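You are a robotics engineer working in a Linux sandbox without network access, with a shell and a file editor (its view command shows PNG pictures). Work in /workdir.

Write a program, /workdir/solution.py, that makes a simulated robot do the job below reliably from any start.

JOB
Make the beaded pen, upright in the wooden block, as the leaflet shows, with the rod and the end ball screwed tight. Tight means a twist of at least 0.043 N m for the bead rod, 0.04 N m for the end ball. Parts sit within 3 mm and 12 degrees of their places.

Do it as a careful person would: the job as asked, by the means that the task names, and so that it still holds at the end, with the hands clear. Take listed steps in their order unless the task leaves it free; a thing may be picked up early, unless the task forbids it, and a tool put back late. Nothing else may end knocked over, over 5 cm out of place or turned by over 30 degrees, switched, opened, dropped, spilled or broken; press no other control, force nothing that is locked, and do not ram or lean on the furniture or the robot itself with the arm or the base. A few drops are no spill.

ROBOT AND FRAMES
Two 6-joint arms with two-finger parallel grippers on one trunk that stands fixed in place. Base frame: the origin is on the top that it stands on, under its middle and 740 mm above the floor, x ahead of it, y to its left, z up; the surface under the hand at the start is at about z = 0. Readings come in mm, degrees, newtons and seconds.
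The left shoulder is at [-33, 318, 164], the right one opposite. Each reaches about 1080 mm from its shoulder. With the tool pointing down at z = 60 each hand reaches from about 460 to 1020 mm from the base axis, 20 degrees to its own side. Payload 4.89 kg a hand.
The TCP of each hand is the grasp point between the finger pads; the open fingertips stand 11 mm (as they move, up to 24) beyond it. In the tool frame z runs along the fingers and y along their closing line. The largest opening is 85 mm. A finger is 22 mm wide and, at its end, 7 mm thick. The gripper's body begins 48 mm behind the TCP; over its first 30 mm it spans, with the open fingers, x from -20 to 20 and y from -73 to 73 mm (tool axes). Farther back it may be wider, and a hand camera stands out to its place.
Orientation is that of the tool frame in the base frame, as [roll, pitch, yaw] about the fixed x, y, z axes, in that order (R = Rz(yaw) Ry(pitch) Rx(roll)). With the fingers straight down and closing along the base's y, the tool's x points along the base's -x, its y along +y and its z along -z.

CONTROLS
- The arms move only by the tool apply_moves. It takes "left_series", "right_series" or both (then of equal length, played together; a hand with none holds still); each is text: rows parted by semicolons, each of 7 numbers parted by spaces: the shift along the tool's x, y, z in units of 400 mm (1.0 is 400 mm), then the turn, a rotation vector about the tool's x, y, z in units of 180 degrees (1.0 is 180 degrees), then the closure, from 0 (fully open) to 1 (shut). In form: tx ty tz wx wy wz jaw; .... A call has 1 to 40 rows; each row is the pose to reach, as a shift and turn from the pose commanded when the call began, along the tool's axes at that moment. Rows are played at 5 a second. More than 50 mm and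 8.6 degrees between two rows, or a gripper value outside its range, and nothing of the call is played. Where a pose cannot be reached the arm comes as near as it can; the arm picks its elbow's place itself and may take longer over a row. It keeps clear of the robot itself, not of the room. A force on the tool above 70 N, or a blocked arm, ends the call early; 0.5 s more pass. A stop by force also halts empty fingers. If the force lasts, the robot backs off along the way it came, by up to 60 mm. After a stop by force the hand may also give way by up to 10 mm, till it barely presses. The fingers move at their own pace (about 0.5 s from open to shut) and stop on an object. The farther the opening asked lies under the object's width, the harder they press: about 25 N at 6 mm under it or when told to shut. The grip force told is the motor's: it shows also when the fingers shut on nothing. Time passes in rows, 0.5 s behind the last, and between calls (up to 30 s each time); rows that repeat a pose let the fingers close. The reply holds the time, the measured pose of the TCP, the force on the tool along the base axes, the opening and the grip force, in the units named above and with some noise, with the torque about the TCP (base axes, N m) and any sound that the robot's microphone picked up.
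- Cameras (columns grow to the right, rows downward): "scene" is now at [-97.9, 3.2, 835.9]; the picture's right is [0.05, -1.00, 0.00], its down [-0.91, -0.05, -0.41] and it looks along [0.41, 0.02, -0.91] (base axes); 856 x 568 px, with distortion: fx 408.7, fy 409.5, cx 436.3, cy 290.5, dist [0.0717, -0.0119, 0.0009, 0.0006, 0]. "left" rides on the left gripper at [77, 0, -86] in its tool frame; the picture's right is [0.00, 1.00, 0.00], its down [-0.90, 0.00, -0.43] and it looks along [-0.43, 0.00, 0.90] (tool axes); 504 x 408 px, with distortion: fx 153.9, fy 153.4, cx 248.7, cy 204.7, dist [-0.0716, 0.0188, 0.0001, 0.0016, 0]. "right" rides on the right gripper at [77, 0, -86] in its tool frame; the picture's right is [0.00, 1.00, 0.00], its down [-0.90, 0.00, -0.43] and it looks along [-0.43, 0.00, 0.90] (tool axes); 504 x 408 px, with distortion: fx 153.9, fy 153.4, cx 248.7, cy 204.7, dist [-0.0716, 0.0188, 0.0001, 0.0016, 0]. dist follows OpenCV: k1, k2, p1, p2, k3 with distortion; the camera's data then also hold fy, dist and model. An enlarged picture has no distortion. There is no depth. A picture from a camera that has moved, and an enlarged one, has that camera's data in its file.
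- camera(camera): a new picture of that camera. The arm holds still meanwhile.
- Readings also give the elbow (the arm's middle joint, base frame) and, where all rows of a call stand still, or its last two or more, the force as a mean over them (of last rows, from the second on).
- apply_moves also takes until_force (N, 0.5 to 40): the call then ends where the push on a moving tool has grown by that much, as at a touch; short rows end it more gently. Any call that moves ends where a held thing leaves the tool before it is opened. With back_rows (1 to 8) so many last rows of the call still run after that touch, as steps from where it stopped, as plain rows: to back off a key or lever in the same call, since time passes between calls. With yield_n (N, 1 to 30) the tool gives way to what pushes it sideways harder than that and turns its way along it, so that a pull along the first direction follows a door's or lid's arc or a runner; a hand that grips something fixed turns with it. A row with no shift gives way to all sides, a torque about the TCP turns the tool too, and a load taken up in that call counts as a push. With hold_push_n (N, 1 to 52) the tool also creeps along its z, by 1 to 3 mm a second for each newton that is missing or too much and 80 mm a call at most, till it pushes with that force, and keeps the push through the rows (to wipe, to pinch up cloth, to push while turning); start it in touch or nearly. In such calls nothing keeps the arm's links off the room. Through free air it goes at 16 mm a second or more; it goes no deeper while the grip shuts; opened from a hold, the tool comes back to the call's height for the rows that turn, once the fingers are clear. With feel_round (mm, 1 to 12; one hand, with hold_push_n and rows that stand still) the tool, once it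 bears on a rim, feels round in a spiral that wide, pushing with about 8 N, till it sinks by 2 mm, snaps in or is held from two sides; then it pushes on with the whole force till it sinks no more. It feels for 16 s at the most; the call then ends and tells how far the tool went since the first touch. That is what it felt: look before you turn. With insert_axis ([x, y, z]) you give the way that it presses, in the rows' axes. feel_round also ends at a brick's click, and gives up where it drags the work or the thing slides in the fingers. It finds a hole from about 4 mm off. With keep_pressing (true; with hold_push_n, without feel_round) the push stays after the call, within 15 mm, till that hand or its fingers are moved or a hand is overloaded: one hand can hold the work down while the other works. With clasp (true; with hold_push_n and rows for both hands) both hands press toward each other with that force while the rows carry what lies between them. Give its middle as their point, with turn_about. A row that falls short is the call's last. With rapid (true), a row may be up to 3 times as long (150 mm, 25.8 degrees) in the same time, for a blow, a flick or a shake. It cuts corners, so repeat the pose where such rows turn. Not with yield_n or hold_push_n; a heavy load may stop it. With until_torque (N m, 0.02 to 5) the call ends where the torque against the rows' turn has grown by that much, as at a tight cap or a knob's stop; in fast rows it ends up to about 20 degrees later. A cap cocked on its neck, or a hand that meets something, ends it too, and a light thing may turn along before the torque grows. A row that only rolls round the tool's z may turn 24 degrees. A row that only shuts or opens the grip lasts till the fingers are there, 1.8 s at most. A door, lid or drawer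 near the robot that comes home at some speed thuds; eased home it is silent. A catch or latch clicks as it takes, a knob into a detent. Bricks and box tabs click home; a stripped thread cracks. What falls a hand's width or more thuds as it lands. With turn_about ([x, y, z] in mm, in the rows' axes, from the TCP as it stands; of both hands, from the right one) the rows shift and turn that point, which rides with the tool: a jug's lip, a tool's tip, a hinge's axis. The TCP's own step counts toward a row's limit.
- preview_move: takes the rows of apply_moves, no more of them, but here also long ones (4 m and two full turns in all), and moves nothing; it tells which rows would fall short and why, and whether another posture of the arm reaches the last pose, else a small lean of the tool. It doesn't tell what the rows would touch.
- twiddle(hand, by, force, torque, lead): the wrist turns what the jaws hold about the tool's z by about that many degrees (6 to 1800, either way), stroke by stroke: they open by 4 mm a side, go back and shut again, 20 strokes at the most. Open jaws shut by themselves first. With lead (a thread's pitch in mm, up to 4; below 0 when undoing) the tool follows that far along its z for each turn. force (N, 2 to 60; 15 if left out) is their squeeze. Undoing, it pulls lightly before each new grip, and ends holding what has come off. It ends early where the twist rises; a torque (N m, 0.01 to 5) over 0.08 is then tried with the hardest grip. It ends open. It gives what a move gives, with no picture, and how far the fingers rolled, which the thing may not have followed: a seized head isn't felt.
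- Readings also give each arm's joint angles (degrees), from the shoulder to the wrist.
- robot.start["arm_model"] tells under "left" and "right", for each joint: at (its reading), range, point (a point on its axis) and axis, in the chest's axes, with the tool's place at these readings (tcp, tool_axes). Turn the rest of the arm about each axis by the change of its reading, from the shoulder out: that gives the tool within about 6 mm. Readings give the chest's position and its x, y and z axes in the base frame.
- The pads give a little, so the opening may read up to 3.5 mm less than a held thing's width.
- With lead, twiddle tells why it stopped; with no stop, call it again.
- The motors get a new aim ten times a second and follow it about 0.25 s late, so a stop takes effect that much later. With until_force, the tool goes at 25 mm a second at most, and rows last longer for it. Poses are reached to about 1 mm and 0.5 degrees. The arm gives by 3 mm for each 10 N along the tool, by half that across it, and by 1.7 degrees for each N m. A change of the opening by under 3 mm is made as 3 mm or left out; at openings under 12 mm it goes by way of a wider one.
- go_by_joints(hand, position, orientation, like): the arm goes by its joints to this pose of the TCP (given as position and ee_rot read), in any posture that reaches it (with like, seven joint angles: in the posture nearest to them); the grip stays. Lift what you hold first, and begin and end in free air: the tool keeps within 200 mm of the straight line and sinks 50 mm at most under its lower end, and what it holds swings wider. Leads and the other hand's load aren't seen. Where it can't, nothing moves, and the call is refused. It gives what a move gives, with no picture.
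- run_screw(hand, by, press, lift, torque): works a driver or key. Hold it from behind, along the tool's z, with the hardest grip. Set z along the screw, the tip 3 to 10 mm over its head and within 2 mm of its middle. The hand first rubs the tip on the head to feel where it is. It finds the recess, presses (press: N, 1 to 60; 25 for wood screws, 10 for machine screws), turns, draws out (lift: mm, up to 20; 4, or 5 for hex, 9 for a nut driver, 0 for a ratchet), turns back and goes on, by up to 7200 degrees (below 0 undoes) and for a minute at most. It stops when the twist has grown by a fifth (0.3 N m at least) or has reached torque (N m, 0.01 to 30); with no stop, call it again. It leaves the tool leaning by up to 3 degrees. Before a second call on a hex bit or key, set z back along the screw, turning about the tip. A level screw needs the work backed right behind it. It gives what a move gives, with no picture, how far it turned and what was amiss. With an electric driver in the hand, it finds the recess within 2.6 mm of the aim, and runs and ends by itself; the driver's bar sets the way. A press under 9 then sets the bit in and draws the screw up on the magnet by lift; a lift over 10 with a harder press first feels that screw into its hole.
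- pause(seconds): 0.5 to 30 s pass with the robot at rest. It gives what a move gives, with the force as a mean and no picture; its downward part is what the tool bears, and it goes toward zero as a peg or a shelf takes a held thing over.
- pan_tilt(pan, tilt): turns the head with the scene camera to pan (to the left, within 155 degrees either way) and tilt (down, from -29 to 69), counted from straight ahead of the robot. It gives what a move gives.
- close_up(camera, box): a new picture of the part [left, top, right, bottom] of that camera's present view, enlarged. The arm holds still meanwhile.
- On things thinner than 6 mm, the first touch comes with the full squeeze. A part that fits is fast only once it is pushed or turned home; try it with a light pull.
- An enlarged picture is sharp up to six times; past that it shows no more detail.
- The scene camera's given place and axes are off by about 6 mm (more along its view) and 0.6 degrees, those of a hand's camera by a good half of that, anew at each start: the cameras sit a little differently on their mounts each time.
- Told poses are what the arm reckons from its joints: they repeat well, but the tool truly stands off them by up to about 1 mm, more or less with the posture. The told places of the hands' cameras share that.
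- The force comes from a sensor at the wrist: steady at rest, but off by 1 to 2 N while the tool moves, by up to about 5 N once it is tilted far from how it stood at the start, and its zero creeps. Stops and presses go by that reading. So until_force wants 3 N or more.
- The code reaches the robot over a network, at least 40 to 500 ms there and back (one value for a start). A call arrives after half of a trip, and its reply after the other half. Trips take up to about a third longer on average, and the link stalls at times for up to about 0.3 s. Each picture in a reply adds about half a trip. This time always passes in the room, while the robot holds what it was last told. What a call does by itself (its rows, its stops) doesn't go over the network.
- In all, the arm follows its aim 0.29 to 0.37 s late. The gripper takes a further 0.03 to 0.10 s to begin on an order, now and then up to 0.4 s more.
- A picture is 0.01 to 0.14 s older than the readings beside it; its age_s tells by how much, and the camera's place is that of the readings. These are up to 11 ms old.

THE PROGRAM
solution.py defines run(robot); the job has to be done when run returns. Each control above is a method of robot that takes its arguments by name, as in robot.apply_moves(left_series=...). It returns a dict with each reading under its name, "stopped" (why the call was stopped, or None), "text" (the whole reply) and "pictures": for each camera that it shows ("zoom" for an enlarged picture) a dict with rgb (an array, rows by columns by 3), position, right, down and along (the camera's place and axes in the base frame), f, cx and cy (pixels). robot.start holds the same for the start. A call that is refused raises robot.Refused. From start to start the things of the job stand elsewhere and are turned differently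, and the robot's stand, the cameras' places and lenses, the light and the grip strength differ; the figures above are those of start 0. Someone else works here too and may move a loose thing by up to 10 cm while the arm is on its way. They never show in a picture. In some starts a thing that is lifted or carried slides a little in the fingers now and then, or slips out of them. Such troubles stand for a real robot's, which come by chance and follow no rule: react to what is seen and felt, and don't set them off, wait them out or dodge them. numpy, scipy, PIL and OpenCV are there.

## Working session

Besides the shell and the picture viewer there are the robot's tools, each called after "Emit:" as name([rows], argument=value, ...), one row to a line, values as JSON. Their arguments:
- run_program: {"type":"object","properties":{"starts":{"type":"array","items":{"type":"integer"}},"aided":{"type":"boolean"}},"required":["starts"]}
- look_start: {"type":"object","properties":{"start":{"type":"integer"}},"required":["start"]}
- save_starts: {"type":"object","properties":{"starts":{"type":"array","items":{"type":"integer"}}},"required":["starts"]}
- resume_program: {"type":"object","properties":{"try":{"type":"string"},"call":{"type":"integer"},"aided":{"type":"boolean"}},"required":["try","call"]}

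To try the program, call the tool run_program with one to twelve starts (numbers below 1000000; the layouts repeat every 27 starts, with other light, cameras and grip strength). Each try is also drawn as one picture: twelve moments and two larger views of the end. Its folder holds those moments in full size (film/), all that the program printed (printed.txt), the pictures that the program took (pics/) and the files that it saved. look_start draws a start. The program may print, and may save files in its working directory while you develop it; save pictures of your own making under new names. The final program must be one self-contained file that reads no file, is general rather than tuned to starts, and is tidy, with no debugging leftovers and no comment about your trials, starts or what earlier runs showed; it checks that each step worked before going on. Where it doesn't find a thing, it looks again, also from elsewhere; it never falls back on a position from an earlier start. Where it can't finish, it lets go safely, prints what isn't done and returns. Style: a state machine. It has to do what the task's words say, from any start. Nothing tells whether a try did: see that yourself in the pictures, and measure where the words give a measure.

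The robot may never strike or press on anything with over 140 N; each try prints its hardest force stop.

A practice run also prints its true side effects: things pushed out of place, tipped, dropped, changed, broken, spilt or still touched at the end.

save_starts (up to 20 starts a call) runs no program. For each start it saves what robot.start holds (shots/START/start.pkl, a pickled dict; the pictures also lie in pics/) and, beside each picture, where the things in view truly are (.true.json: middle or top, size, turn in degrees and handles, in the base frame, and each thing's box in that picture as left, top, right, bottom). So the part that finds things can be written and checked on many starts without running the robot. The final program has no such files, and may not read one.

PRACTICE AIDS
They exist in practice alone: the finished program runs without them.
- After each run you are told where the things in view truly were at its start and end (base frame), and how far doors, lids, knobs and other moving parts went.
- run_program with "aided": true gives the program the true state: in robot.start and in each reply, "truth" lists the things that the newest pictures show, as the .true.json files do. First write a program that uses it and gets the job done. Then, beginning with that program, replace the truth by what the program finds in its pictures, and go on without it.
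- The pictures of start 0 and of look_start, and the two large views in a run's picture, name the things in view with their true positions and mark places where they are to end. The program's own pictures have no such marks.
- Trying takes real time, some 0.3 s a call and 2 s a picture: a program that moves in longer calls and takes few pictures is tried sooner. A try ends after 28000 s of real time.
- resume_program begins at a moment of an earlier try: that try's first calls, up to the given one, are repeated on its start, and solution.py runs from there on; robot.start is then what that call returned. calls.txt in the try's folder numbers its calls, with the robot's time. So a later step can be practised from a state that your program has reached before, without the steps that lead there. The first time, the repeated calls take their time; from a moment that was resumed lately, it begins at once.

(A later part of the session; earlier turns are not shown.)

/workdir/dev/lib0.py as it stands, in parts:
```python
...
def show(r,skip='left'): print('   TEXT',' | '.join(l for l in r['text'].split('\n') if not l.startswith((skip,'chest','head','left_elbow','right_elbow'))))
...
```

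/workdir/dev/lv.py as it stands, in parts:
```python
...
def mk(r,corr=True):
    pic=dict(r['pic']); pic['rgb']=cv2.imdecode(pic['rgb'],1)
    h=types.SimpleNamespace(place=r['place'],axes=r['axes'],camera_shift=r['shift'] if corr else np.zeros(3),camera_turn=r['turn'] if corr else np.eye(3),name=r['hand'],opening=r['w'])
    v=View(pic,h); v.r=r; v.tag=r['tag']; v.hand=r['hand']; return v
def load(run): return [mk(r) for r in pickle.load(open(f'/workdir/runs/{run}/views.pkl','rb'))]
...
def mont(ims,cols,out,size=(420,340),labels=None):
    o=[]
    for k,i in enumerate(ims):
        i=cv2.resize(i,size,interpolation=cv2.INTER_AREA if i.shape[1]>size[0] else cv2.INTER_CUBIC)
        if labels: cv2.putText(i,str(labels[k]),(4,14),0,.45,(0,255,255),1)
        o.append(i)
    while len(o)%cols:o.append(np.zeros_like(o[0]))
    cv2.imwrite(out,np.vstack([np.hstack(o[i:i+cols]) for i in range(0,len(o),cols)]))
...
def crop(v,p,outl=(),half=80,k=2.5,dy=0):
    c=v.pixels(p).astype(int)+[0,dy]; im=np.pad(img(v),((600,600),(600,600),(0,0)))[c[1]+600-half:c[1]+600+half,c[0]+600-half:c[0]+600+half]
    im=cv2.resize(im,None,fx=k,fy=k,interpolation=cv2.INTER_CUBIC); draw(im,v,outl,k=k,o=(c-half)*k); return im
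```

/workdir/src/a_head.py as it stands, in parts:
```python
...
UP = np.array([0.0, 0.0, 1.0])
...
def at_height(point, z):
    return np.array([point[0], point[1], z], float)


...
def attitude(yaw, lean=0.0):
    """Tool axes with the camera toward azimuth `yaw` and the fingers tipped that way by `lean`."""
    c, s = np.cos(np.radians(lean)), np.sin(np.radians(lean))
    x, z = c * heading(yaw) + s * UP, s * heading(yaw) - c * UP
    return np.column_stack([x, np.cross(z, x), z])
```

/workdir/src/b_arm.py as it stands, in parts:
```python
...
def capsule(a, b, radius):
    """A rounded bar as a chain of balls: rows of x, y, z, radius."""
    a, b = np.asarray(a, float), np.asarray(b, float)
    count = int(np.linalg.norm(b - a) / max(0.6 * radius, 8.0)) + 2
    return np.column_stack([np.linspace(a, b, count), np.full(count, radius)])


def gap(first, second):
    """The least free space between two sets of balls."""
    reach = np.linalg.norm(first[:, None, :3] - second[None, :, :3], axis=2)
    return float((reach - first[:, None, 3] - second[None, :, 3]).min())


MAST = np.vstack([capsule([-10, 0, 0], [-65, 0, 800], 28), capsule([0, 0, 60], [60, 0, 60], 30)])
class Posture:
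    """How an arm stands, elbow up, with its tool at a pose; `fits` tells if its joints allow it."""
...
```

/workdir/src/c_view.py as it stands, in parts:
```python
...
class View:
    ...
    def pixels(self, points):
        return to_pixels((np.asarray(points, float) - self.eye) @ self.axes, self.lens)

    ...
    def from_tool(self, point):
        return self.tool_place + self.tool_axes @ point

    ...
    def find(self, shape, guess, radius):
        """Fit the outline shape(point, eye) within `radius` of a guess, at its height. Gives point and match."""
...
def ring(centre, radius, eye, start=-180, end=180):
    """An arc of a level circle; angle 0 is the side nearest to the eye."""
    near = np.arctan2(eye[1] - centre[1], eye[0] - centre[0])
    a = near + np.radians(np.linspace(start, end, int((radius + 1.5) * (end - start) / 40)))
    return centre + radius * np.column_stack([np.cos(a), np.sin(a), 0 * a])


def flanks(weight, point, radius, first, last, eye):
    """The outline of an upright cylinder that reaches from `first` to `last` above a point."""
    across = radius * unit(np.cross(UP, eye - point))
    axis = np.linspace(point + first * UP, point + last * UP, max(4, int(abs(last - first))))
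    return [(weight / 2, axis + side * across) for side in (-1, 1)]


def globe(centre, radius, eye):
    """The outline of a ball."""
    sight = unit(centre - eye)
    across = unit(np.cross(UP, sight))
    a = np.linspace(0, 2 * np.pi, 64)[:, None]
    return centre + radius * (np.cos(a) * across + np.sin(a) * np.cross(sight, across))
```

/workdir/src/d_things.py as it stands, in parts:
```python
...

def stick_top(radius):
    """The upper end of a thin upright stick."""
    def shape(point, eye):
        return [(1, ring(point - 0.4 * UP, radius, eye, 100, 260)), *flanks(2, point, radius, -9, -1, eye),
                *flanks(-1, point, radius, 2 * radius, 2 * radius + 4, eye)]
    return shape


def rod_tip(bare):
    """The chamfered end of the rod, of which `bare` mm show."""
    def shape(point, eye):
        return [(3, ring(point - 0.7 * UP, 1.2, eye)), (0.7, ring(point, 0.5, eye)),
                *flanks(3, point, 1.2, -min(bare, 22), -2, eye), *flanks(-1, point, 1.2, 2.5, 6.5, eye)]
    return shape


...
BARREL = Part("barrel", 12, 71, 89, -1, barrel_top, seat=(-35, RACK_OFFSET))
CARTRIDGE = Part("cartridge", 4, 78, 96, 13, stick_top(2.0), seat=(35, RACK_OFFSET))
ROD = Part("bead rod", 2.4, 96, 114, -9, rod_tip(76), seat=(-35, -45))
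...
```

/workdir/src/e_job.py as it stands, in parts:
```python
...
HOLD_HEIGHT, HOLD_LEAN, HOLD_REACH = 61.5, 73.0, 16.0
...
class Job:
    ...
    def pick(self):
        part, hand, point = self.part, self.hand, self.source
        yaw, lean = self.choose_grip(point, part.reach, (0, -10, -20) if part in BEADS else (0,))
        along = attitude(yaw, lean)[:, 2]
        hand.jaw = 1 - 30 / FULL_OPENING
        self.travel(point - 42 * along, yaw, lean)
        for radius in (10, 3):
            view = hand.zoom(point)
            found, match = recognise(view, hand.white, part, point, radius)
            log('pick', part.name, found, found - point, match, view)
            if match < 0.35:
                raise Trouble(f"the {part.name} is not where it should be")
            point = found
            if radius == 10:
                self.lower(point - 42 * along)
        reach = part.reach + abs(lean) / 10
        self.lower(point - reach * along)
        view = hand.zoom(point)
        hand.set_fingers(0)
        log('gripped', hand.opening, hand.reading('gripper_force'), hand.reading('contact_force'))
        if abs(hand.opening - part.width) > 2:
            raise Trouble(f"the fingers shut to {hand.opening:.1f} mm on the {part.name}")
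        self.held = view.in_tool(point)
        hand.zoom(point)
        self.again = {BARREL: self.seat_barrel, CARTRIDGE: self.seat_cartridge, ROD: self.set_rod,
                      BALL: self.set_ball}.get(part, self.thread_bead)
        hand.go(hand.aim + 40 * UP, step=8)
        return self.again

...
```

View /workdir/tmp/a.png

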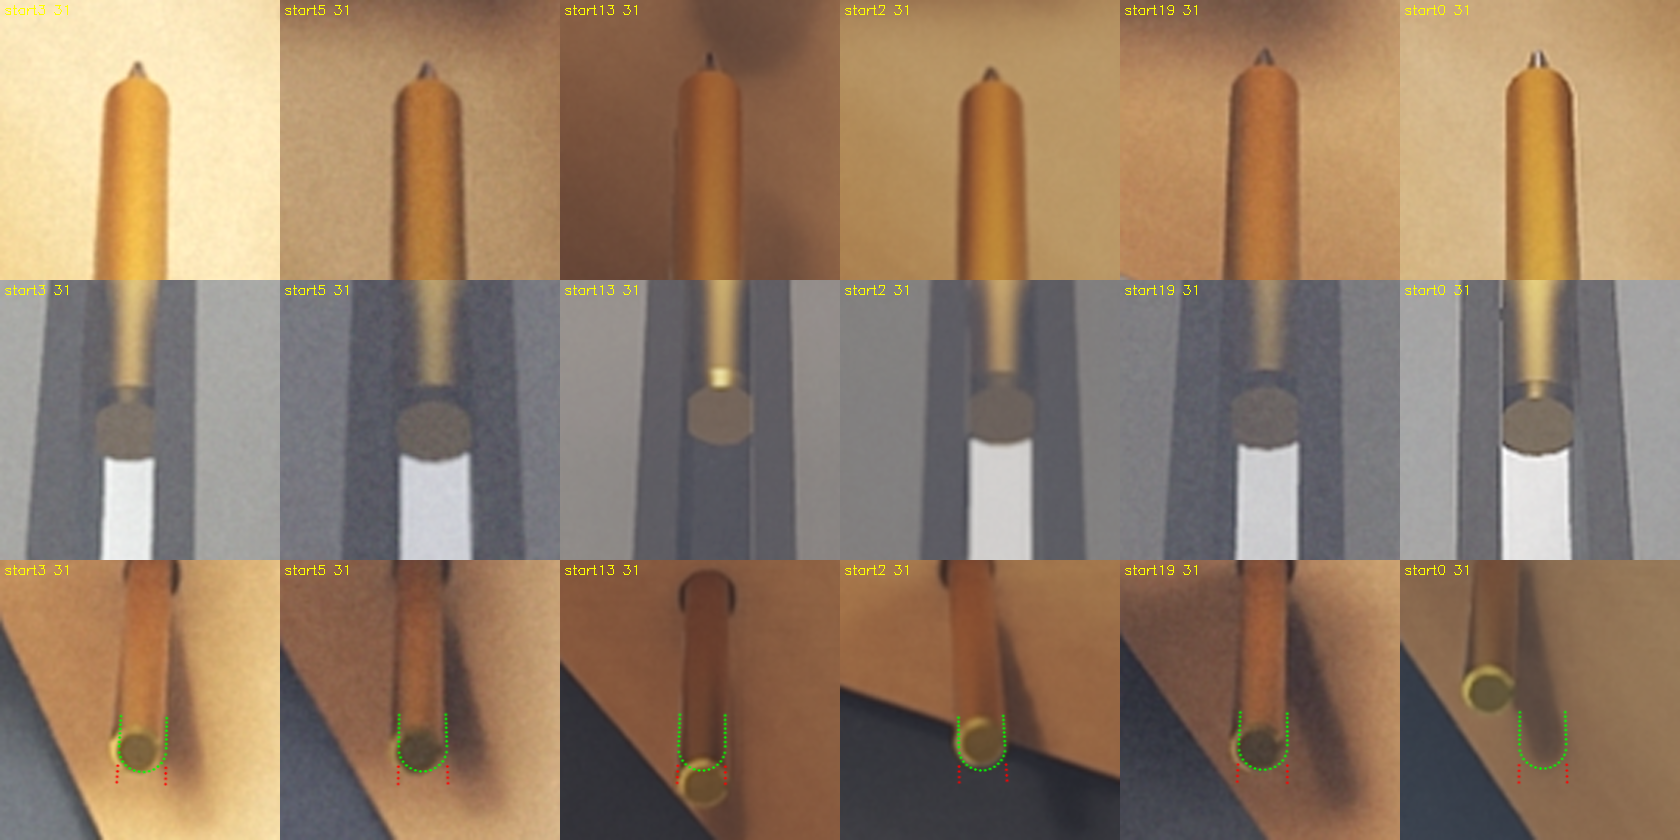

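```bash
cd /workdir && awk '/== tighten_rod/,/== locate/' runs/031_start2/log.txt | grep -v "board\|layout" | cut -c1-260 | head -40; cat dev/kin.py | head -60; python3 - <<'E'
import json,glob
for s in range(27):
    f=glob.glob(f'/workdir/shots/{s}/*scene*.true.json')+glob.glob(f'/workdir/shots/{s}/pics/*scene*.true.json')
    if f:
        d=json.load(open(f[0])); d=d if isinstance(d,list) else d.get('things',d)
        print(s,[(t['name'][:10],t['centre'][:2]) for t in d if any(k in t['name'] for k in('block','board','tub','leaflet'))])
E
```

```text
[182] == tighten_rod 404.2
[183] sight rod's cap [ 170.51 -178.58   96.  ] [-1.14 -2.1   0.  ] 0.647 #49
[183] tighten 320 [-1000, -1000, -1000, -1000, -1000, -1000, -1000, -1000, -1000, -1000, -1000, -10, -6, -14, -23]
[187]   SHORT as far as the arm can: row 4 (row 4: the arm would meet the robot's body; short by 1.0 mm and 5.0 degrees)
[188]   SHORT as far as the arm can: row 1 (row 1: the arm would meet the robot's body; short by 0.0 mm and 3.0 degrees)
[188] TROUBLE the right hand did not arrive (it fell short)
[188] == recover 419.4
[205] [('bead rod', [170.0, -178.0, 124.0], -104.0, 1)]
[205] == screw_rod 456.6
[210] hold 235 [-46, -49, -35, -23, -8, 10, 28, -13, -48, -71, -85, -94, -100, -1000, -1000, -1000]
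[215] sight barrel [ 171.18 -176.27   46.  ] [3.18 3.73 0.  ] 0.762 #51
[218] holds 12.4 36.6 [ 2.  -0.3  4.1]
[223] sight rod's tip [ 167.86 -177.94  174.25] [-0.14  2.06  0.  ] 0.509 #54
[226] sight rod's tip [ 170.11 -179.42  174.25] [ 2.25 -1.48  0.  ] 0.521 #55
[226] tip [ 169.02 -178.68  171.47] 0.0256
[256] [('short pe', [170.0, -177.0, 46.0], -86.0, 1), ('bead rod', [170.0, -178.0, 124.0], -104.0, 1)]
[259] sight rod's tip [ 168.   -177.85  172.  ] [0.   2.15 0.  ] 0.486 #56
[262] sight rod's tip [ 168.96 -179.04  172.  ] [ 0.96 -1.19  0.  ] 0.52 #57
[262] tip [ 168.48 -178.44  170.49] 0.22
[262] == tighten_rod 619.3
[263] sight rod's cap [ 170.27 -178.52   96.  ] [2.27 1.48 0.  ] 0.631 #58
[263] tighten 320 [-1000, -1000, -1000, -1000, -1000, -1000, -1000, -1000, -1000, -1000, -1000, -10, -6, -14, -23]
[267]   STOP apply_moves stopped in row 3 (right hand): the torque grew by the amount asked; the commanded pose is  [175.4, -183.7, 107.9] [2.2, 1.4, -1.1]
[272]    felt [0.25 0.26 0.22 0.21]
[277]    felt [0.12 0.12 0.12 0.13]
[277] wrench 300.5 0.11 [ 1.3  0.8 -1. ] [('short pe', [170.0, -177.0, 46.0], -87.0, 1), ('bead rod', [170.0, -178.0, 124.0], -106.0, 1), ('end ball', [236.0, -17.0, 32.0], -65.0, 0)]
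[286] == locate 670.1
import numpy as np, json, pickle
from scipy.spatial.transform import Rotation as Rot
Z=np.array([0,0,1.])
SG={'left':1,'right':-1}
def poe(m,q):
    Rr=np.eye(3); t=np.zeros(3); pts=[]
    for i in range(7):
        a=np.array(m['axis'][i]); p=np.array(m['point'][i]); pts.append(Rr@p+t)
        if np.linalg.norm(a)<.5: continue
        R=Rot.from_rotvec(a/np.linalg.norm(a)*np.radians(q[i]-m['at'][i])).as_matrix()
        t=Rr@(p-R@p)+t; Rr=Rr@R
    return Rr@np.array(m['tcp'])+t+[0,0,164.1],Rr@np.array(m['tool_axes']).T
def ik(h,p,R,flip=False):
    s=SG[h]; base=np.array([60,420*s,164.1]); z=R[:,2]; W=p-242*z; d=W-base; D=np.hypot(*d[:2])
    if D<140: return None
    th=np.arctan2(d[1],d[0])+s*np.arcsin(134/D)
    u=np.array([np.cos(th),np.sin(th),0]); n=-s*np.cross(Z,u)
    e5=np.cross(z,n)*(-s)*(-1 if flip else 1); s5=np.linalg.norm(e5)
    if s5<1e-3: return None
    e5/=s5
    if not flip and False: pass
    W1=W-100*e5; r,hh=(W1-base)@u,(W1-base)[2]; L=np.hypot(r,hh)
    c=(L*L-425**2-392**2)/(2*425*392)
    if abs(c)>1: return None
    q3=np.arccos(c); q2=np.arctan2(r,hh)-np.arctan2(392*np.sin(q3),425+392*np.cos(q3))
    beta=np.arctan2(-e5[2],e5@u); q4=(np.degrees(q2+q3-beta)+66)%360-66
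    q5=np.degrees(np.arctan2(s5*(-1 if flip else 1),z@n))
    E=base+425*(np.sin(q2)*u+np.cos(q2)*Z)
    q6=s*np.degrees(np.arctan2(np.cross(-e5,R[:,0])@-z,-e5@R[:,0]))
    q=np.array([-s*np.degrees(th),np.degrees(q2),0,np.degrees(q3),q4,q5,q6])
    return q,dict(base=base,n=n,E=E,W1=W1-134*n,W=W,e5=e5,p=p,R=R)
def layouts():
    out=[]
    for s in range(20):
        th={}
        for c in ('scene','left','right'):
            for t in json.load(open(f'/workdir/shots/{s}/pics/000_{c}.true.json'))['things']: th[t['name']]=t
        out.append(th)
    return out
if __name__=='__main__':
    m=pickle.load(open('/workdir/shots/0/start.pkl','rb'))['arm_model']
    rng=np.random.default_rng(0)
    for h in m:
        for k in range(5):
            q=np.array(m[h]['at'])+rng.uniform(-30,30,7)*[1,1,0,1,1,2,3]*(k>0)
            if k>2:q[5]*=-1
            p,R=poe(m[h],q); print(h,q.round(1),ik(h,p,R,q[5]<0)[0].round(1))
0 [('wooden pen', [232.0, -26.0]), ('beaded pen', [557.0, -8.0]), ('mica tub', [615.0, -620.0]), ('bead board', [260.0, -211.0])]
1 [('wooden pen', [194.0, 31.0]), ('beaded pen', [518.0, -34.0]), ('mica tub', [565.0, -620.0])]
2 [('wooden pen', [171.0, -177.0]), ('beaded pen', [510.0, -111.0]), ('pen parts ', [262.0, 32.0]), ('mica tub', [565.0, -770.0])]
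3 [('wooden pen', [282.0, 22.0]), ('beaded pen', [590.0, 67.0]), ('mica tub', [665.0, -570.0]), ('pen parts ', [341.0, 262.0])]
4 [('wooden pen', [281.0, 18.0]), ('beaded pen', [617.0, 88.0]), ('mica tub', [665.0, -570.0]), ('pen parts ', [355.0, 253.0])]
5 [('wooden pen', [252.0, -99.0]), ('beaded pen', [552.0, -93.0]), ('pen parts ', [267.0, 107.0]), ('mica tub', [615.0, -720.0])]
6 [('wooden pen', [227.0, -49.0]), ('beaded pen', [542.0, -53.0]), ('mica tub', [615.0, -670.0])]
7 [('wooden pen', [265.0, 52.0]), ('beaded pen', [578.0, -28.0]), ('pen parts ', [322.0, 243.0])]
8 [('wooden pen', [233.0, -80.0]), ('beaded pen', [543.0, -144.0]), ('mica tub', [615.0, -720.0]), ('pen parts ', [288.0, 87.0])]
9 [('wooden pen', [166.0, -103.0]), ('beaded pen', [475.0, -112.0]), ('mica tub', [565.0, -720.0]), ('pen parts ', [225.0, 111.0])]
10 [('wooden pen', [284.0, 22.0]), ('beaded pen', [610.0, 69.0]), ('mica tub', [665.0, -620.0]), ('pen parts ', [345.0, 194.0])]
11 [('wooden pen', [239.0, -89.0]), ('beaded pen', [565.0, 85.0]), ('mica tub', [615.0, -670.0])]
12 [('wooden pen', [165.0, -7.0]), ('beaded pen', [495.0, -85.0]), ('mica tub', [565.0, -620.0]), ('bead board', [241.0, -219.0])]
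13 [('wooden pen', [156.0, -40.0]), ('beaded pen', [457.0, -64.0]), ('mica tub', [515.0, -670.0]), ('bead board', [241.0, -200.0])]
14 [('wooden pen', [302.0, 36.0]), ('beaded pen', [597.0, -66.0]), ('mica tub', [665.0, -570.0]), ('pen parts ', [354.0, 240.0])]
15 [('wooden pen', [216.0, -62.0]), ('beaded pen', [542.0, 19.0]), ('pen parts ', [294.0, 145.0]), ('bead board', [311.0, -252.0])]
16 [('wooden pen', [128.0, -57.0]), ('beaded pen', [441.0, 1.0]), ('mica tub', [515.0, -670.0]), ('pen parts ', [181.0, 170.0])]
17 [('wooden pen', [234.0, -19.0]), ('beaded pen', [561.0, -87.0]), ('mica tub', [615.0, -620.0]), ('pen parts ', [296.0, 214.0])]
18 [('wooden pen', [205.0, -47.0]), ('beaded pen', [493.0, -37.0]), ('mica tub', [565.0, -670.0]), ('bead board', [251.0, -252.0])]
19 [('wooden pen', [297.0, -113.0]), ('beaded pen', [600.0, -52.0]), ('mica tub', [665.0, -720.0]), ('pen parts ', [327.0, 107.0])]
```

```bash
cd /workdir && cat > dev/t3.py <<'E'
exec(open('/workdir/dev/lv.py').read())
LB,RB=np.array([60,420,164.1]),np.array([60,-420,164.1])
def P(b,p,yaw,lean,o=16): return Posture(b,p,attitude(yaw,lean),o)
for pen in ([171,-177],[128,-57],[166,-103],[297,-113],[302,36],[194,31],[140,-230],[90,-60],[250,-240],[350,110],[140,100]):
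    pen=np.array([*pen,0.])
    leaf=np.vstack([capsule([pen[0]+185,y,0],[pen[0]+319,y,265],12) for y in pen[1]+60+np.arange(-240,241,30)])
    parked=P(RB,np.array([90,-140,690.]),235,0).whole+[0,0,0,15]
    obs=np.vstack([MAST-[0,0,0,15],parked,leaf]); axis=at_height(pen,HOLD_HEIGHT)
    def room(yaw):
        along=attitude(yaw,HOLD_LEAN)[:,2]
        return min(P(LB,axis-(HOLD_REACH+b)*along+r*UP,yaw,HOLD_LEAN,30).room(obs) for b,r in((0,0),(40,0),(40,160)))
    hy=max(range(205,281,5),key=lambda y:min(room(y),60)-0.2*abs(y-240))
    L=P(LB,axis-HOLD_REACH*attitude(hy,HOLD_LEAN)[:,2],hy,HOLD_LEAN,12)
    print('pen',pen[:2],'hold',hy,round(room(hy)))
    obs=np.vstack([MAST-[0,0,0,15],np.vstack([L.root,L.limb,L.wrist])+[0,0,0,15],leaf])
    ax=at_height(pen,92)
    for lean in (-35,-25,25,35):
        o=[]
        for yaw in range(0,400,20):
            p=P(RB,ax-18*attitude(yaw,lean)[:,2],yaw,lean)
            r=p.room(obs); g=gap(np.vstack([p.tool,p.wrist]),L.tool)
            o.append('   .   ' if r<-100 else '%3d/%-3d'%(min(r,99),g))
        print('%4d'%lean,''.join(o))
print('    ',''.join('%4d   '%y for y in range(0,400,20)))
E
python3 dev/t3.py
```

```text
pen [ 171. -177.] hold 235 26
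 -35   6/-24   .      .      .   -17/-29  3/-32 11/-14 26/7   34/8   34/8     .      .      .      .   -33/8    3/7   30/8   18/-3   6/-24   .   
 -25  15/-24   .      .   -25/-38 -4/-17 14/-26 18/-18 26/-1  33/8   38/8     .      .      .     4/9    6/8   29/8   30/7   22/-10 15/-24   .   
  25  38/8     .      .      .     4/9    6/8   29/8   30/7   22/-10 15/-24 15/-23 22/-21 25/-24 18/-17 14/-26 18/-18 26/-1  33/8   38/8     .   
  35  34/8     .      .      .      .   -33/8    3/7   30/8   18/-3   6/-24  2/-35  8/-37  7/-43  4/-29  3/-32 11/-14 26/7   34/8   34/8     .   
pen [128. -57.] hold 240 34
 -35   8/-19  2/-35   .      .      .     2/-35  8/-19-17/1  -44/8   -6/8   42/8   46/9     .      .    27/8   38/8   32/8   22/1    8/-19  2/-35
 -25  16/-21 14/-25   .      .   -11/-22 14/-25 16/-21 15/-6  -1/9   16/8   41/9   45/9   49/11  45/9   41/9   37/8   31/9   25/-6  16/-21 14/-25
  25  16/8   41/9   45/9     .    45/9   41/9   37/8   31/9   25/-6  16/-21 14/-25 20/-19 25/-25 20/-19 14/-25 16/-21 15/-6  -1/9   16/8   41/9  
  35  -6/8   42/8   46/9     .      .    27/8   38/8   32/8   22/1    8/-19  2/-35  5/-32  6/-44  5/-32  2/-35  8/-19-17/1  -44/8   -6/8   42/8  
pen [ 166. -103.] hold 240 40
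 -35   8/-19  2/-35   .      .   -26/-32  2/-35  8/-19 19/1   12/8   38/8   42/8     .      .      .    33/8   38/8   32/8   22/1    8/-19  2/-35
 -25  16/-21 14/-25   .      .   -11/-22 14/-25 16/-21 25/-6  31/9   37/8   41/9   44/9   30/11  36/9   41/9   37/8   31/9   25/-6  16/-21 14/-25
  25  37/8   41/9     .    30/11  36/9   41/9   37/8   31/9   25/-6  16/-21 14/-25 20/-19 25/-25 20/-19 14/-25 16/-21 25/-6  31/9   37/8   41/9  
  35  38/8   42/8     .      .      .    33/8   38/8   32/8   22/1    8/-19  2/-35  5/-32  6/-44  5/-32  2/-35  8/-19 19/1   12/8   38/8   42/8  
pen [ 297. -113.] hold 240 40
 -35   8/-19   .      .   -50/-44-26/-32  2/-35  8/-19 22/1   32/8   38/8   42/8   26/9   23/11  46/9   42/8   38/8   32/8   22/1    8/-19   .   
 -25  16/-21   .      .   -26/-40-11/-22 14/-25 16/-21 25/-6  31/9   37/8   41/9   45/9   49/11  45/9   41/9   37/8   31/9   25/-6  16/-21   .   
  25  37/8   41/9     .    49/11  45/9   41/9   37/8   31/9   25/-6  16/-21 14/-25 20/-19 25/-25 20/-19 14/-25 16/-21 25/-6  31/9   37/8   41/9  
  35  38/8   42/8     .    23/11  46/9   42/8   38/8   32/8   22/1    8/-19  2/-35  5/-32  6/-44  5/-32  2/-35  8/-19 22/1   32/8   38/8   42/8  
pen [302.  36.] hold 240 40
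 -35   8/-19  2/-35   .      .   -26/-32  2/-35  8/-19 22/1   32/8   38/8   42/8   46/9   50/11  46/9   42/8   38/8   32/8   22/1    8/-19  2/-35
 -25  16/-21 14/-25   .      .   -11/-22 14/-25 16/-21 25/-6  31/9   37/8   41/9   45/9   49/11  45/9   41/9   37/8   31/9   25/-6  16/-21 14/-25
  25  37/8   41/9     .    49/11  45/9   41/9   37/8   31/9   25/-6  16/-21 14/-25 20/-19 25/-25 20/-19 14/-25 16/-21 25/-6  31/9   37/8   41/9  
  35  38/8   42/8     .    50/11  46/9   42/8   38/8   32/8   22/1    8/-19  2/-35  5/-32  6/-44 -2/-32  2/-35  8/-19 22/1   32/8   38/8   42/8  
pen [194.  31.] hold 240 40
 -35   8/-19  2/-35   .      .      .     2/-35  8/-19 22/1    6/8    9/8   23/8   46/9   50/11  46/9   42/8   38/8   32/8   22/1    8/-19  2/-35
 -25  16/-21 14/-25   .      .   -11/-22 14/-25 16/-21 25/-6  31/9   37/8   41/9   45/9   49/11  45/9   41/9   37/8   31/9   25/-6  16/-21 14/-25
  25  37/8   41/9   45/9     .    45/9   41/9   37/8   31/9   25/-6  16/-21 14/-25 20/-19 25/-25 20/-19 14/-25 16/-21 25/-6  31/9   37/8   41/9  
  35   9/8   23/8   46/9     .    46/9   42/8   38/8   32/8   22/1    8/-19  2/-35  5/-32  6/-44  2/-32  2/-35  8/-19 22/1    6/8    9/8   23/8  
pen [ 140. -230.] hold 230 3
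 -35    .      .      .      .    -8/-33  4/-29 15/-8  28/8   36/8     .      .      .      .      .      .   -81/8  -21/8   15/-8    .      .   
 -25    .      .      .   -22/-33  2/-20 14/-25 20/-14 28/3   35/8     .      .      .      .      .      .   -67/8  -13/3   20/-14   .      .   
  25    .      .      .      .      .      .   -67/8  -13/3   16/-14 14/-25 16/-20 24/-23 24/-23 16/-20 14/-25 20/-14 28/3   35/8     .      .   
  35    .      .      .      .      .      .   -81/8  -21/8   15/-8   4/-29  2/-33  8/-40  8/-40  2/-33  4/-29 15/-8  28/8   36/8     .      .   
pen [ 90. -60.] hold 230 6
 -35   4/-29 -8/-33   .      .      .     4/-29-18/-8 -48/8  -39/8    2/8   26/9   40/10    .      .      .    36/8   28/8   15/-8   4/-29 -8/-33
 -25  14/-25  2/-20-22/-33   .      .    14/-25  3/-14-18/3  -31/8   -2/8   34/9   40/10  42/10  43/9   39/8   35/8   28/3   20/-14 14/-25  2/-20
  25  -2/8   34/9   40/10    .    43/9   39/8   35/8   28/3   20/-14 14/-25 16/-20 24/-23 24/-23 16/-20 14/-25  3/-14-18/3  -31/8   -2/8   34/9  
  35   2/8   26/9   40/10    .      .      .    36/8   28/8   15/-8   4/-29  2/-33  8/-40  8/-40  2/-33  4/-29-18/-8 -48/8  -39/8    2/8   26/9  
pen [ 250. -240.] hold 235 26
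 -35    .      .      .   -48/-43-17/-29  3/-32 11/-14 26/7   25/8     .      .      .      .   -40/9    0/8   37/7   30/8   18/-3    .      .   
 -25    .      .   -17/-28-25/-38 -4/-17 14/-26 18/-18 26/-1  33/8     .      .      .    -8/10   0/9   24/8   36/8   30/7   22/-10   .      .   
  25    .      .      .    -8/10   0/9   24/8   36/8   30/7   22/-10 15/-24 15/-23 22/-21 25/-24 18/-17 14/-26 18/-18 26/-1  33/8     .      .   
  35    .      .      .      .   -40/9    0/8   37/7   30/8   18/-3   6/-24  2/-35  8/-37  7/-43  4/-29  3/-32 11/-14 26/7   25/8     .      .   
pen [350. 110.] hold 240 40
 -35   8/-19  2/-35   .      .   -26/-32  2/-35  8/-19  9/1   31/8   38/8   42/8   46/9   50/11  46/9   42/8   38/8   32/8   22/1    8/-19  2/-35
 -25  16/-21 14/-25   .      .   -11/-22 14/-25 16/-21 25/-6  31/9   37/8   41/9   45/9   49/11  45/9   41/9   37/8   31/9   25/-6  16/-21 14/-25
  25  37/8   41/9     .      .    45/9   41/9   37/8   31/9   25/-6  16/-21 14/-25 20/-19 25/-25 20/-19 14/-25 16/-21 25/-6  31/9   37/8   41/9  
  35  38/8   42/8     .      .    46/9   42/8   38/8   32/8   22/1    8/-19  2/-35  5/-32 -6/-44-12/-32  2/-35  8/-19  9/1   31/8   38/8   42/8  
pen [140. 100.] hold 235 25
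 -35   6/-24  0/-35-35/-37   .      .   -62/-32-60/-14-15/7  -17/8  -45/8  -33/8   -5/9   36/10  45/9   41/8   37/7   30/8   18/-3   6/-24  0/-35
 -25  15/-24  9/-23-17/-28   .      .   -33/-26-38/-18-10/-1  -4/8  -13/8   -3/9   19/10  48/10  44/9   40/8   36/8   30/7   22/-10 15/-24  9/-23
  25 -13/8   -3/9   19/10    .    44/9   40/8   36/8   30/7   22/-10 15/-24 15/-23 22/-21 25/-24  0/-17-27/-26-27/-18 -2/-1  -4/8  -13/8   -3/9  
  35 -45/8  -33/8   -5/9     .    45/9   41/8   37/7   30/8   18/-3   6/-24  2/-35  8/-37-16/-43-12/-29-62/-32-60/-14-15/7  -17/8  -45/8  -33/8  
        0     20     40     60     80    100    120    140    160    180    200    220    240    260    280    300    320    340    360    380   
```

```bash
cd /workdir && cat > dev/t2.py <<'E'
exec(open('/workdir/dev/lv.py').read())
ims=[];lab=[];ims2=[]
for run in ('031_start3','031_start5','031_start13','031_start19'):
    R=pickle.load(open(f'/workdir/runs/{run}/views.pkl','rb'))
    ii=[i for i,r in enumerate(R) if 'seat_barrel' in r['who']]
    v=mk(R[ii[1]]); top=v.from_tool(v.r['held']); e=v.eye
    o=[(1,ring(top-d*UP,r,e,-90,90)) for d,r in ((55,6),(63,3.9),(71,1.5))]+flanks(1,top,6,-55,-35,e)
    ims.append(crop(v,top-58*UP,[],half=60,k=3.4,dy=0)); lab.append(f'{run[4:]} {ii[1]}')
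    ims2.append(crop(v,top-58*UP,o,half=60,k=3.4,dy=0))
mont(ims+ims2,4,'tmp/a.png',(408,408),lab*3)
E
python3 dev/t2.py
```

```text
(no output)
```

View /workdir/tmp/a.png

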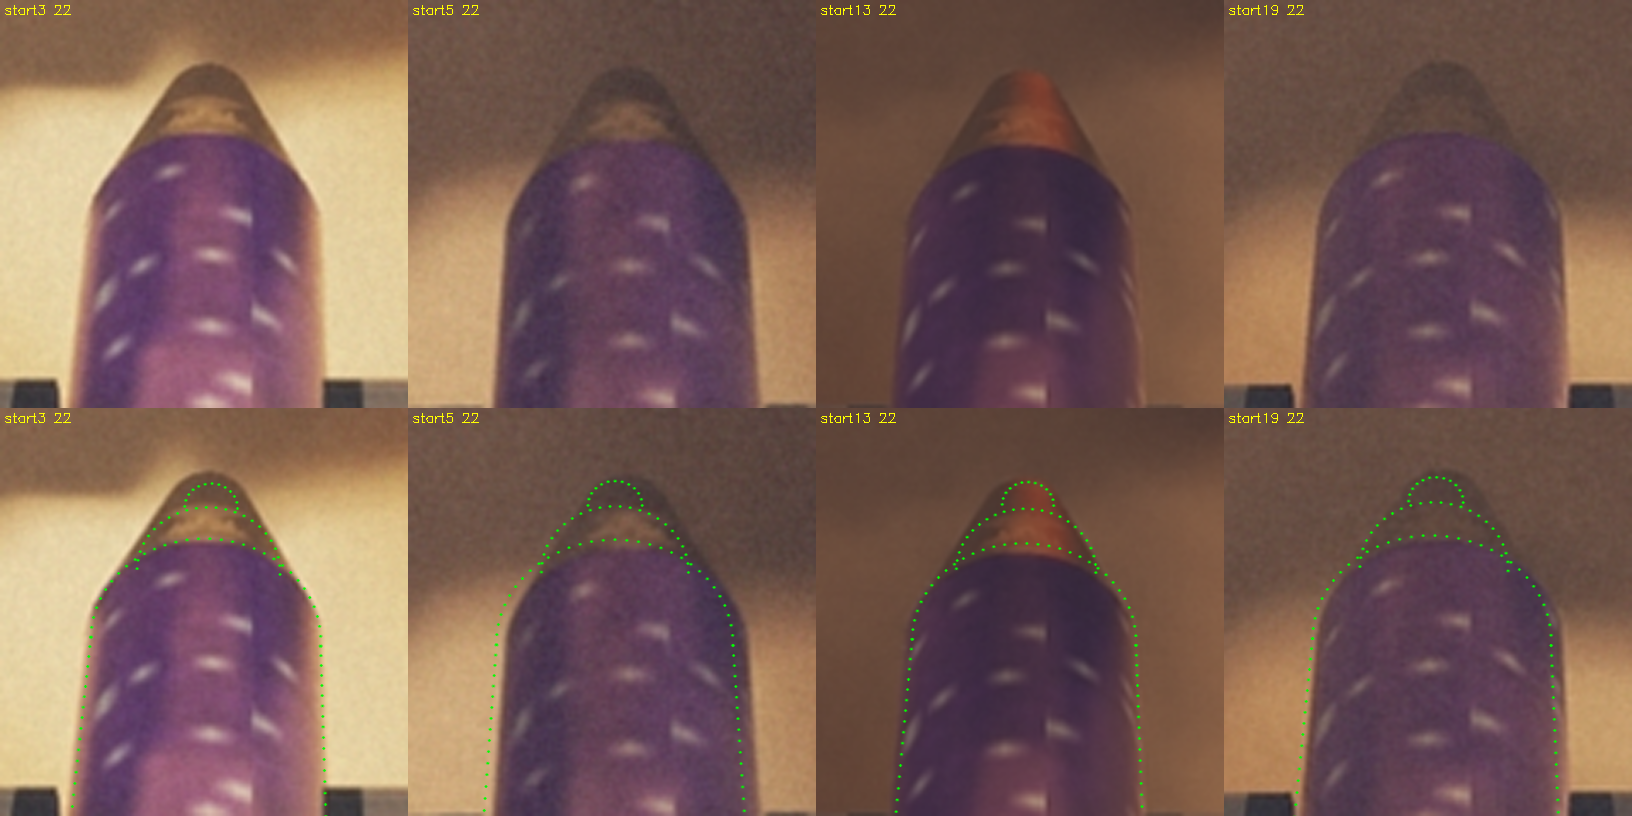

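```bash
cd /workdir && cat > dev/t2.py <<'E'
exec(open('/workdir/dev/lv.py').read())
ims=[];lab=[]
for run in ('031_start3','031_start5','031_start13'):
    R=pickle.load(open(f'/workdir/runs/{run}/views.pkl','rb'))
    for step in (3,4,5,6,7,10):
        ii=[i for i,r in enumerate(R) if ('thread_bead' in r['who'] or 'set_ball' in r['who']) and r['step']==step and len(r['finds'])==2]
        v=mk(R[ii[1]]); f=v.r['finds'][1]
        ims.append(crop(v,f[2],[(w,c[::3]) for w,c in f[4]] if run!='031_start5' else [],half=95,k=1.5,dy=-20)); lab.append(f'{run[4:]} {ii[1]} {f[3]:.2f}')
mont(ims,6,'tmp/a.png',(285,285),lab*3)
E
python3 dev/t2.py
```

```text
(no output)
```

View /workdir/tmp/a.png

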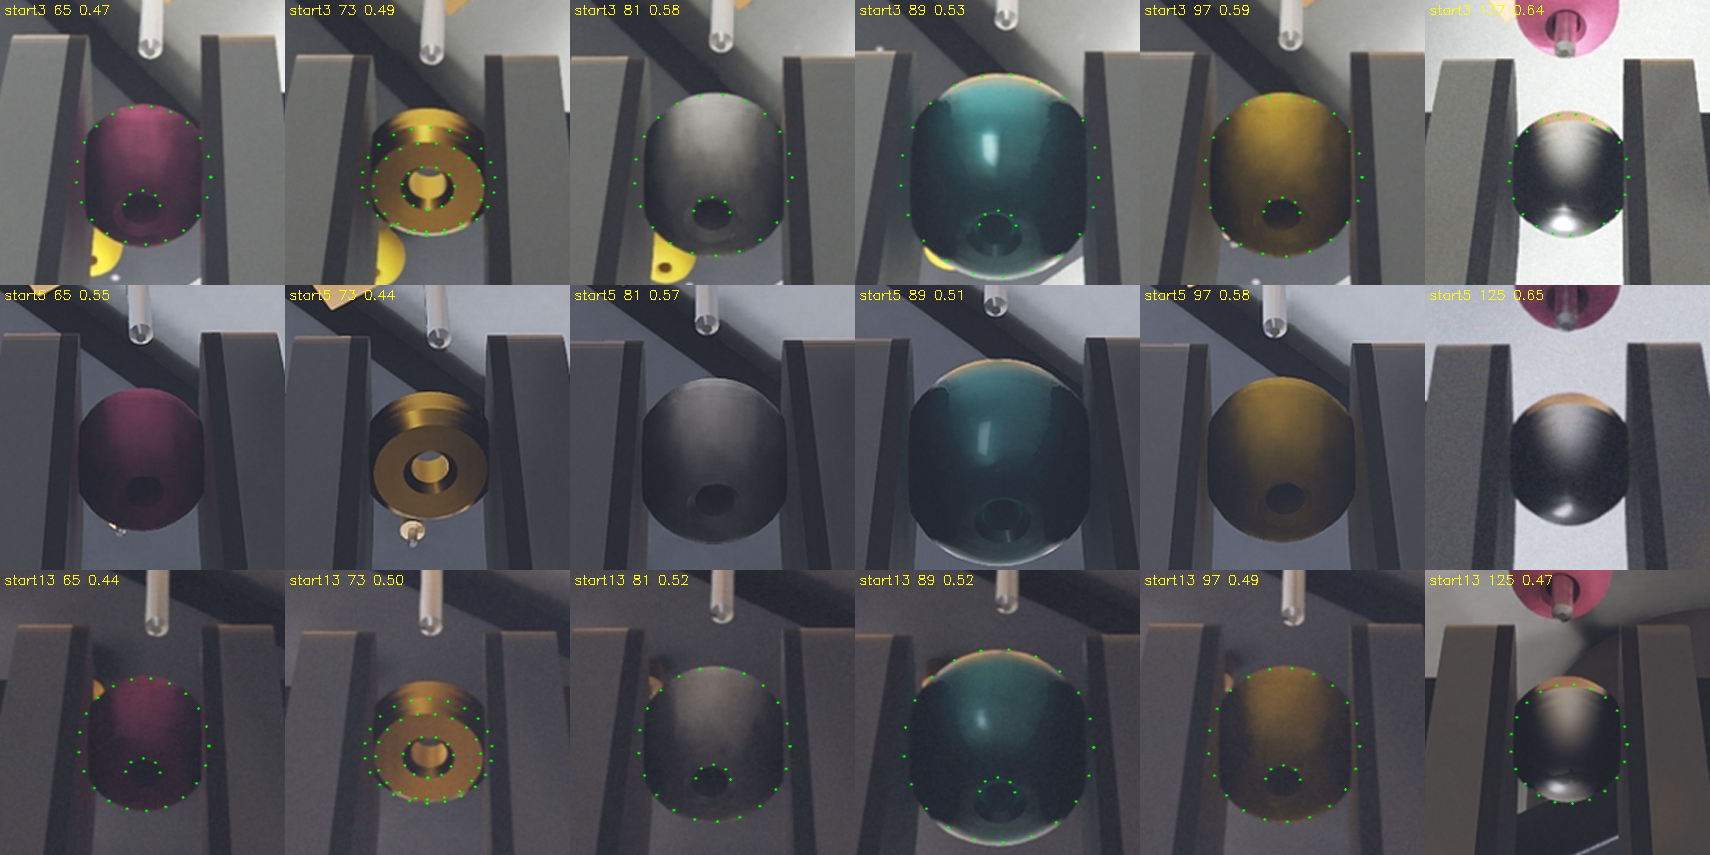

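```bash
cd /workdir && python3 - <<'E'
import re
p='src/d_things.py'; s=open(p).read()
a=s.index('def stick_top'); b=s.index('def rod_tip')
s=s[:a]+'''def barrel_shoulder(point, eye):
    return [(3, ring(point, 6, eye, -80, 80)), (1, ring(point - 17 * UP, 2, eye, -70, 70)),
            *flanks(3, point, 6, 1, 14, eye)]


def cartridge_top(bare):
    """The chamfered end of the cartridge, of which `bare` mm show."""
    def shape(point, eye):
        return [(2, ring(point, 1.85, eye)), (2, ring(point - 0.5 * UP, 2.35, eye)),
                *flanks(2, point, 2.35, -min(bare, 14), -2, eye)]
    return shape


def cartridge_shoulder(point, eye):
    return [(3, ring(point, 2.3, eye, -90, 90)), *flanks(3, point, 2.35, 1, 18, eye),
            *flanks(1, point, 0.65, -8, -5.5, eye), *flanks(-1, point, 2.35, -9, -4, eye)]


'''+s[b:]
s=s.replace('stick_top(2.0)','cartridge_top(48)')
open(p,'w').write(s)
p='src/c_view.py'; s=open(p).read()
s=s.replace('''def globe(''','''def tipped(shape, axis):
    """The shape of a thing whose upright line points along `axis`."""
    turn = Rotation.align_vectors([axis], [UP])[0].as_matrix()

    def outline(point, eye):
        return [(weight, point + (curve - point) @ turn.T) for weight, curve in shape(point, point + (eye - point) @ turn)]
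    return outline


def globe(''')
open(p,'w').write(s)
E
cat > dev/t2.py <<'E'
exec(open('/workdir/dev/lv.py').read())
import time
ims=[];lab=[]
runs=('031_start3','031_start5','031_start13','031_start2','031_start19','030_start0','031_start9','025_start0')
def rival(r,shape,g,p,rad):
    v2=mk(r); c=v2.pixels(p).astype(int); k=int(3*v2.lens['f']/np.linalg.norm(p-v2.eye)); v2.slopes[max(c[1]-k,0):c[1]+k,c[0]-k:c[0]+k]=0
    return v2.find(shape,g,rad)[1]
for kind in ('rack','rack2','hand','end','pen'):
  for run in runs:
    R=pickle.load(open(f'/workdir/runs/{run}/views.pkl','rb'))
    try:
        if kind[:4]=='rack':
            i=[i for i,r in enumerate(R) if 'pick' in r['who'] and r['step']==1][kind=='rack2']; v=mk(R[i]); g=R[i]['finds'][0][0]; sh=cartridge_top(48); rad=10
        else:
            ii=[i for i,r in enumerate(R) if 'seat_cartridge' in r['who']]
            i=ii[{'hand':2,'end':1,'pen':3}[kind]]; v=mk(R[i]); rad=7
            if kind=='pen': g=at_height(v.r['pen'],90); sh=cartridge_top(9); rad=3
            elif kind=='hand': g=v.from_tool(v.r['held']); sh=cartridge_top(6)
            else: g=v.from_tool(v.r['held'])-69*UP; sh=cartridge_shoulder
    except IndexError: ims.append(np.zeros((10,10,3),np.uint8)); lab.append(''); continue
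    t=time.time(); p,m=v.find(sh,g,rad); t=time.time()-t
    print(kind,run,i,round(m,2),v.tool_axes.T@(p-g),'rival',round(rival(R[i],sh,g,p,rad),2),round(t,2))
    im=crop(v,p,[(w,c[::2]) for w,c in sh(p,v.eye)],half=35,k=3); ims.append(im); lab.append(f'{run[4:]} {m:.2f}')
mont(ims,8,'tmp/a.png',(210,210),lab)
E
python3 dev/t2.py
```

```text
rack 031_start3 26 0.56 [-1.82 -0.9   0.  ] rival 0.35 0.05
rack 031_start5 26 0.58 [-2.66  0.49 -0.  ] rival 0.38 0.05
rack 031_start13 26 0.48 [-3.96  0.9  -0.01] rival 0.3 0.05
rack 031_start2 26 0.58 [-3.6   2.84 -0.  ] rival 0.3 0.05
rack 031_start19 26 0.54 [-3.06 -0.13  0.01] rival 0.38 0.05
rack 030_start0 26 0.53 [-4.31 -0.48 -0.02] rival 0.39 0.05
rack 031_start9 26 0.51 [-3.59 -1.48 -0.02] rival 0.3 0.04
rack 025_start0 26 0.69 [-4.85 -0.31  0.02] rival 0.37 0.05
rack2 031_start3 27 0.68 [-0.16 -0.56 -0.  ] rival 0.33 0.08
rack2 031_start5 27 0.6 [-0.63 -0.16 -0.  ] rival 0.28 0.08
rack2 031_start13 27 0.69 [-3.62  0.    0.01] rival 0.28 0.08
rack2 031_start2 27 0.76 [0.04 0.04 0.  ] rival 0.31 0.1
rack2 031_start19 27 0.57 [-0.57 -0.38  0.  ] rival 0.26 0.13
rack2 030_start0 27 0.67 [-0.59 -0.42 -0.  ] rival 0.3 0.08
rack2 031_start9 27 0.65 [ 4.61 -4.24  0.01] rival 0.24 0.08
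rack2 025_start0 27 0.6 [ 0.64  0.3  -0.  ] rival 0.34 0.08
hand 031_start3 32 0.44 [ 2.59 -2.22  0.01] rival 0.43 0.05
hand 031_start5 32 0.41 [ 2.81 -0.83 -0.  ] rival 0.4 0.05
hand 031_start13 32 0.44 [ 3.41 -0.53 -0.01] rival 0.43 0.06
hand 031_start2 32 0.39 [ 3.4  -0.47 -0.02] rival 0.42 0.05
hand 031_start19 32 0.4 [-4.16  1.    0.01] rival 0.38 0.06
hand 030_start0 32 0.46 [2.61 1.26 0.01] rival 0.44 0.05
hand 025_start0 32 0.4 [ 7.63 -0.55 -0.01] rival 0.32 0.07
end 031_start3 31 0.76 [ 2.89 -0.51  0.01] rival 0.51 0.04
end 031_start5 31 0.72 [ 2.58  0.28 -0.01] rival 0.5 0.03
end 031_start13 31 0.48 [ 3.58  0.53 -0.01] rival 0.35 0.04
end 031_start2 31 0.7 [ 2.59  0.58 -0.01] rival 0.49 0.04
end 031_start19 31 0.69 [ 3.42  0.1  -0.  ] rival 0.48 0.04
end 030_start0 31 0.78 [ 3.55 -0.17  0.01] rival 0.51 0.04
end 025_start0 31 0.78 [ 3.18  0.37 -0.  ] rival 0.52 0.04
pen 031_start3 33 0.65 [-1.38  0.72  0.  ] rival 0.34 0.02
pen 031_start5 33 0.53 [ 1.81 -0.29 -0.  ] rival 0.28 0.02
pen 031_start13 33 0.33 [ 3.38  0.37 -0.  ] rival 0.23 0.02
pen 031_start2 33 0.37 [ 3.4  -0.16  0.01] rival 0.29 0.02
pen 031_start19 33 0.36 [ 2.47  0.05 -0.  ] rival 0.25 0.02
pen 030_start0 33 0.6 [-1.34  0.83  0.01] rival 0.3 0.02
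pen 025_start0 33 0.61 [-0.4 -0.5  0. ] rival 0.35 0.02
```

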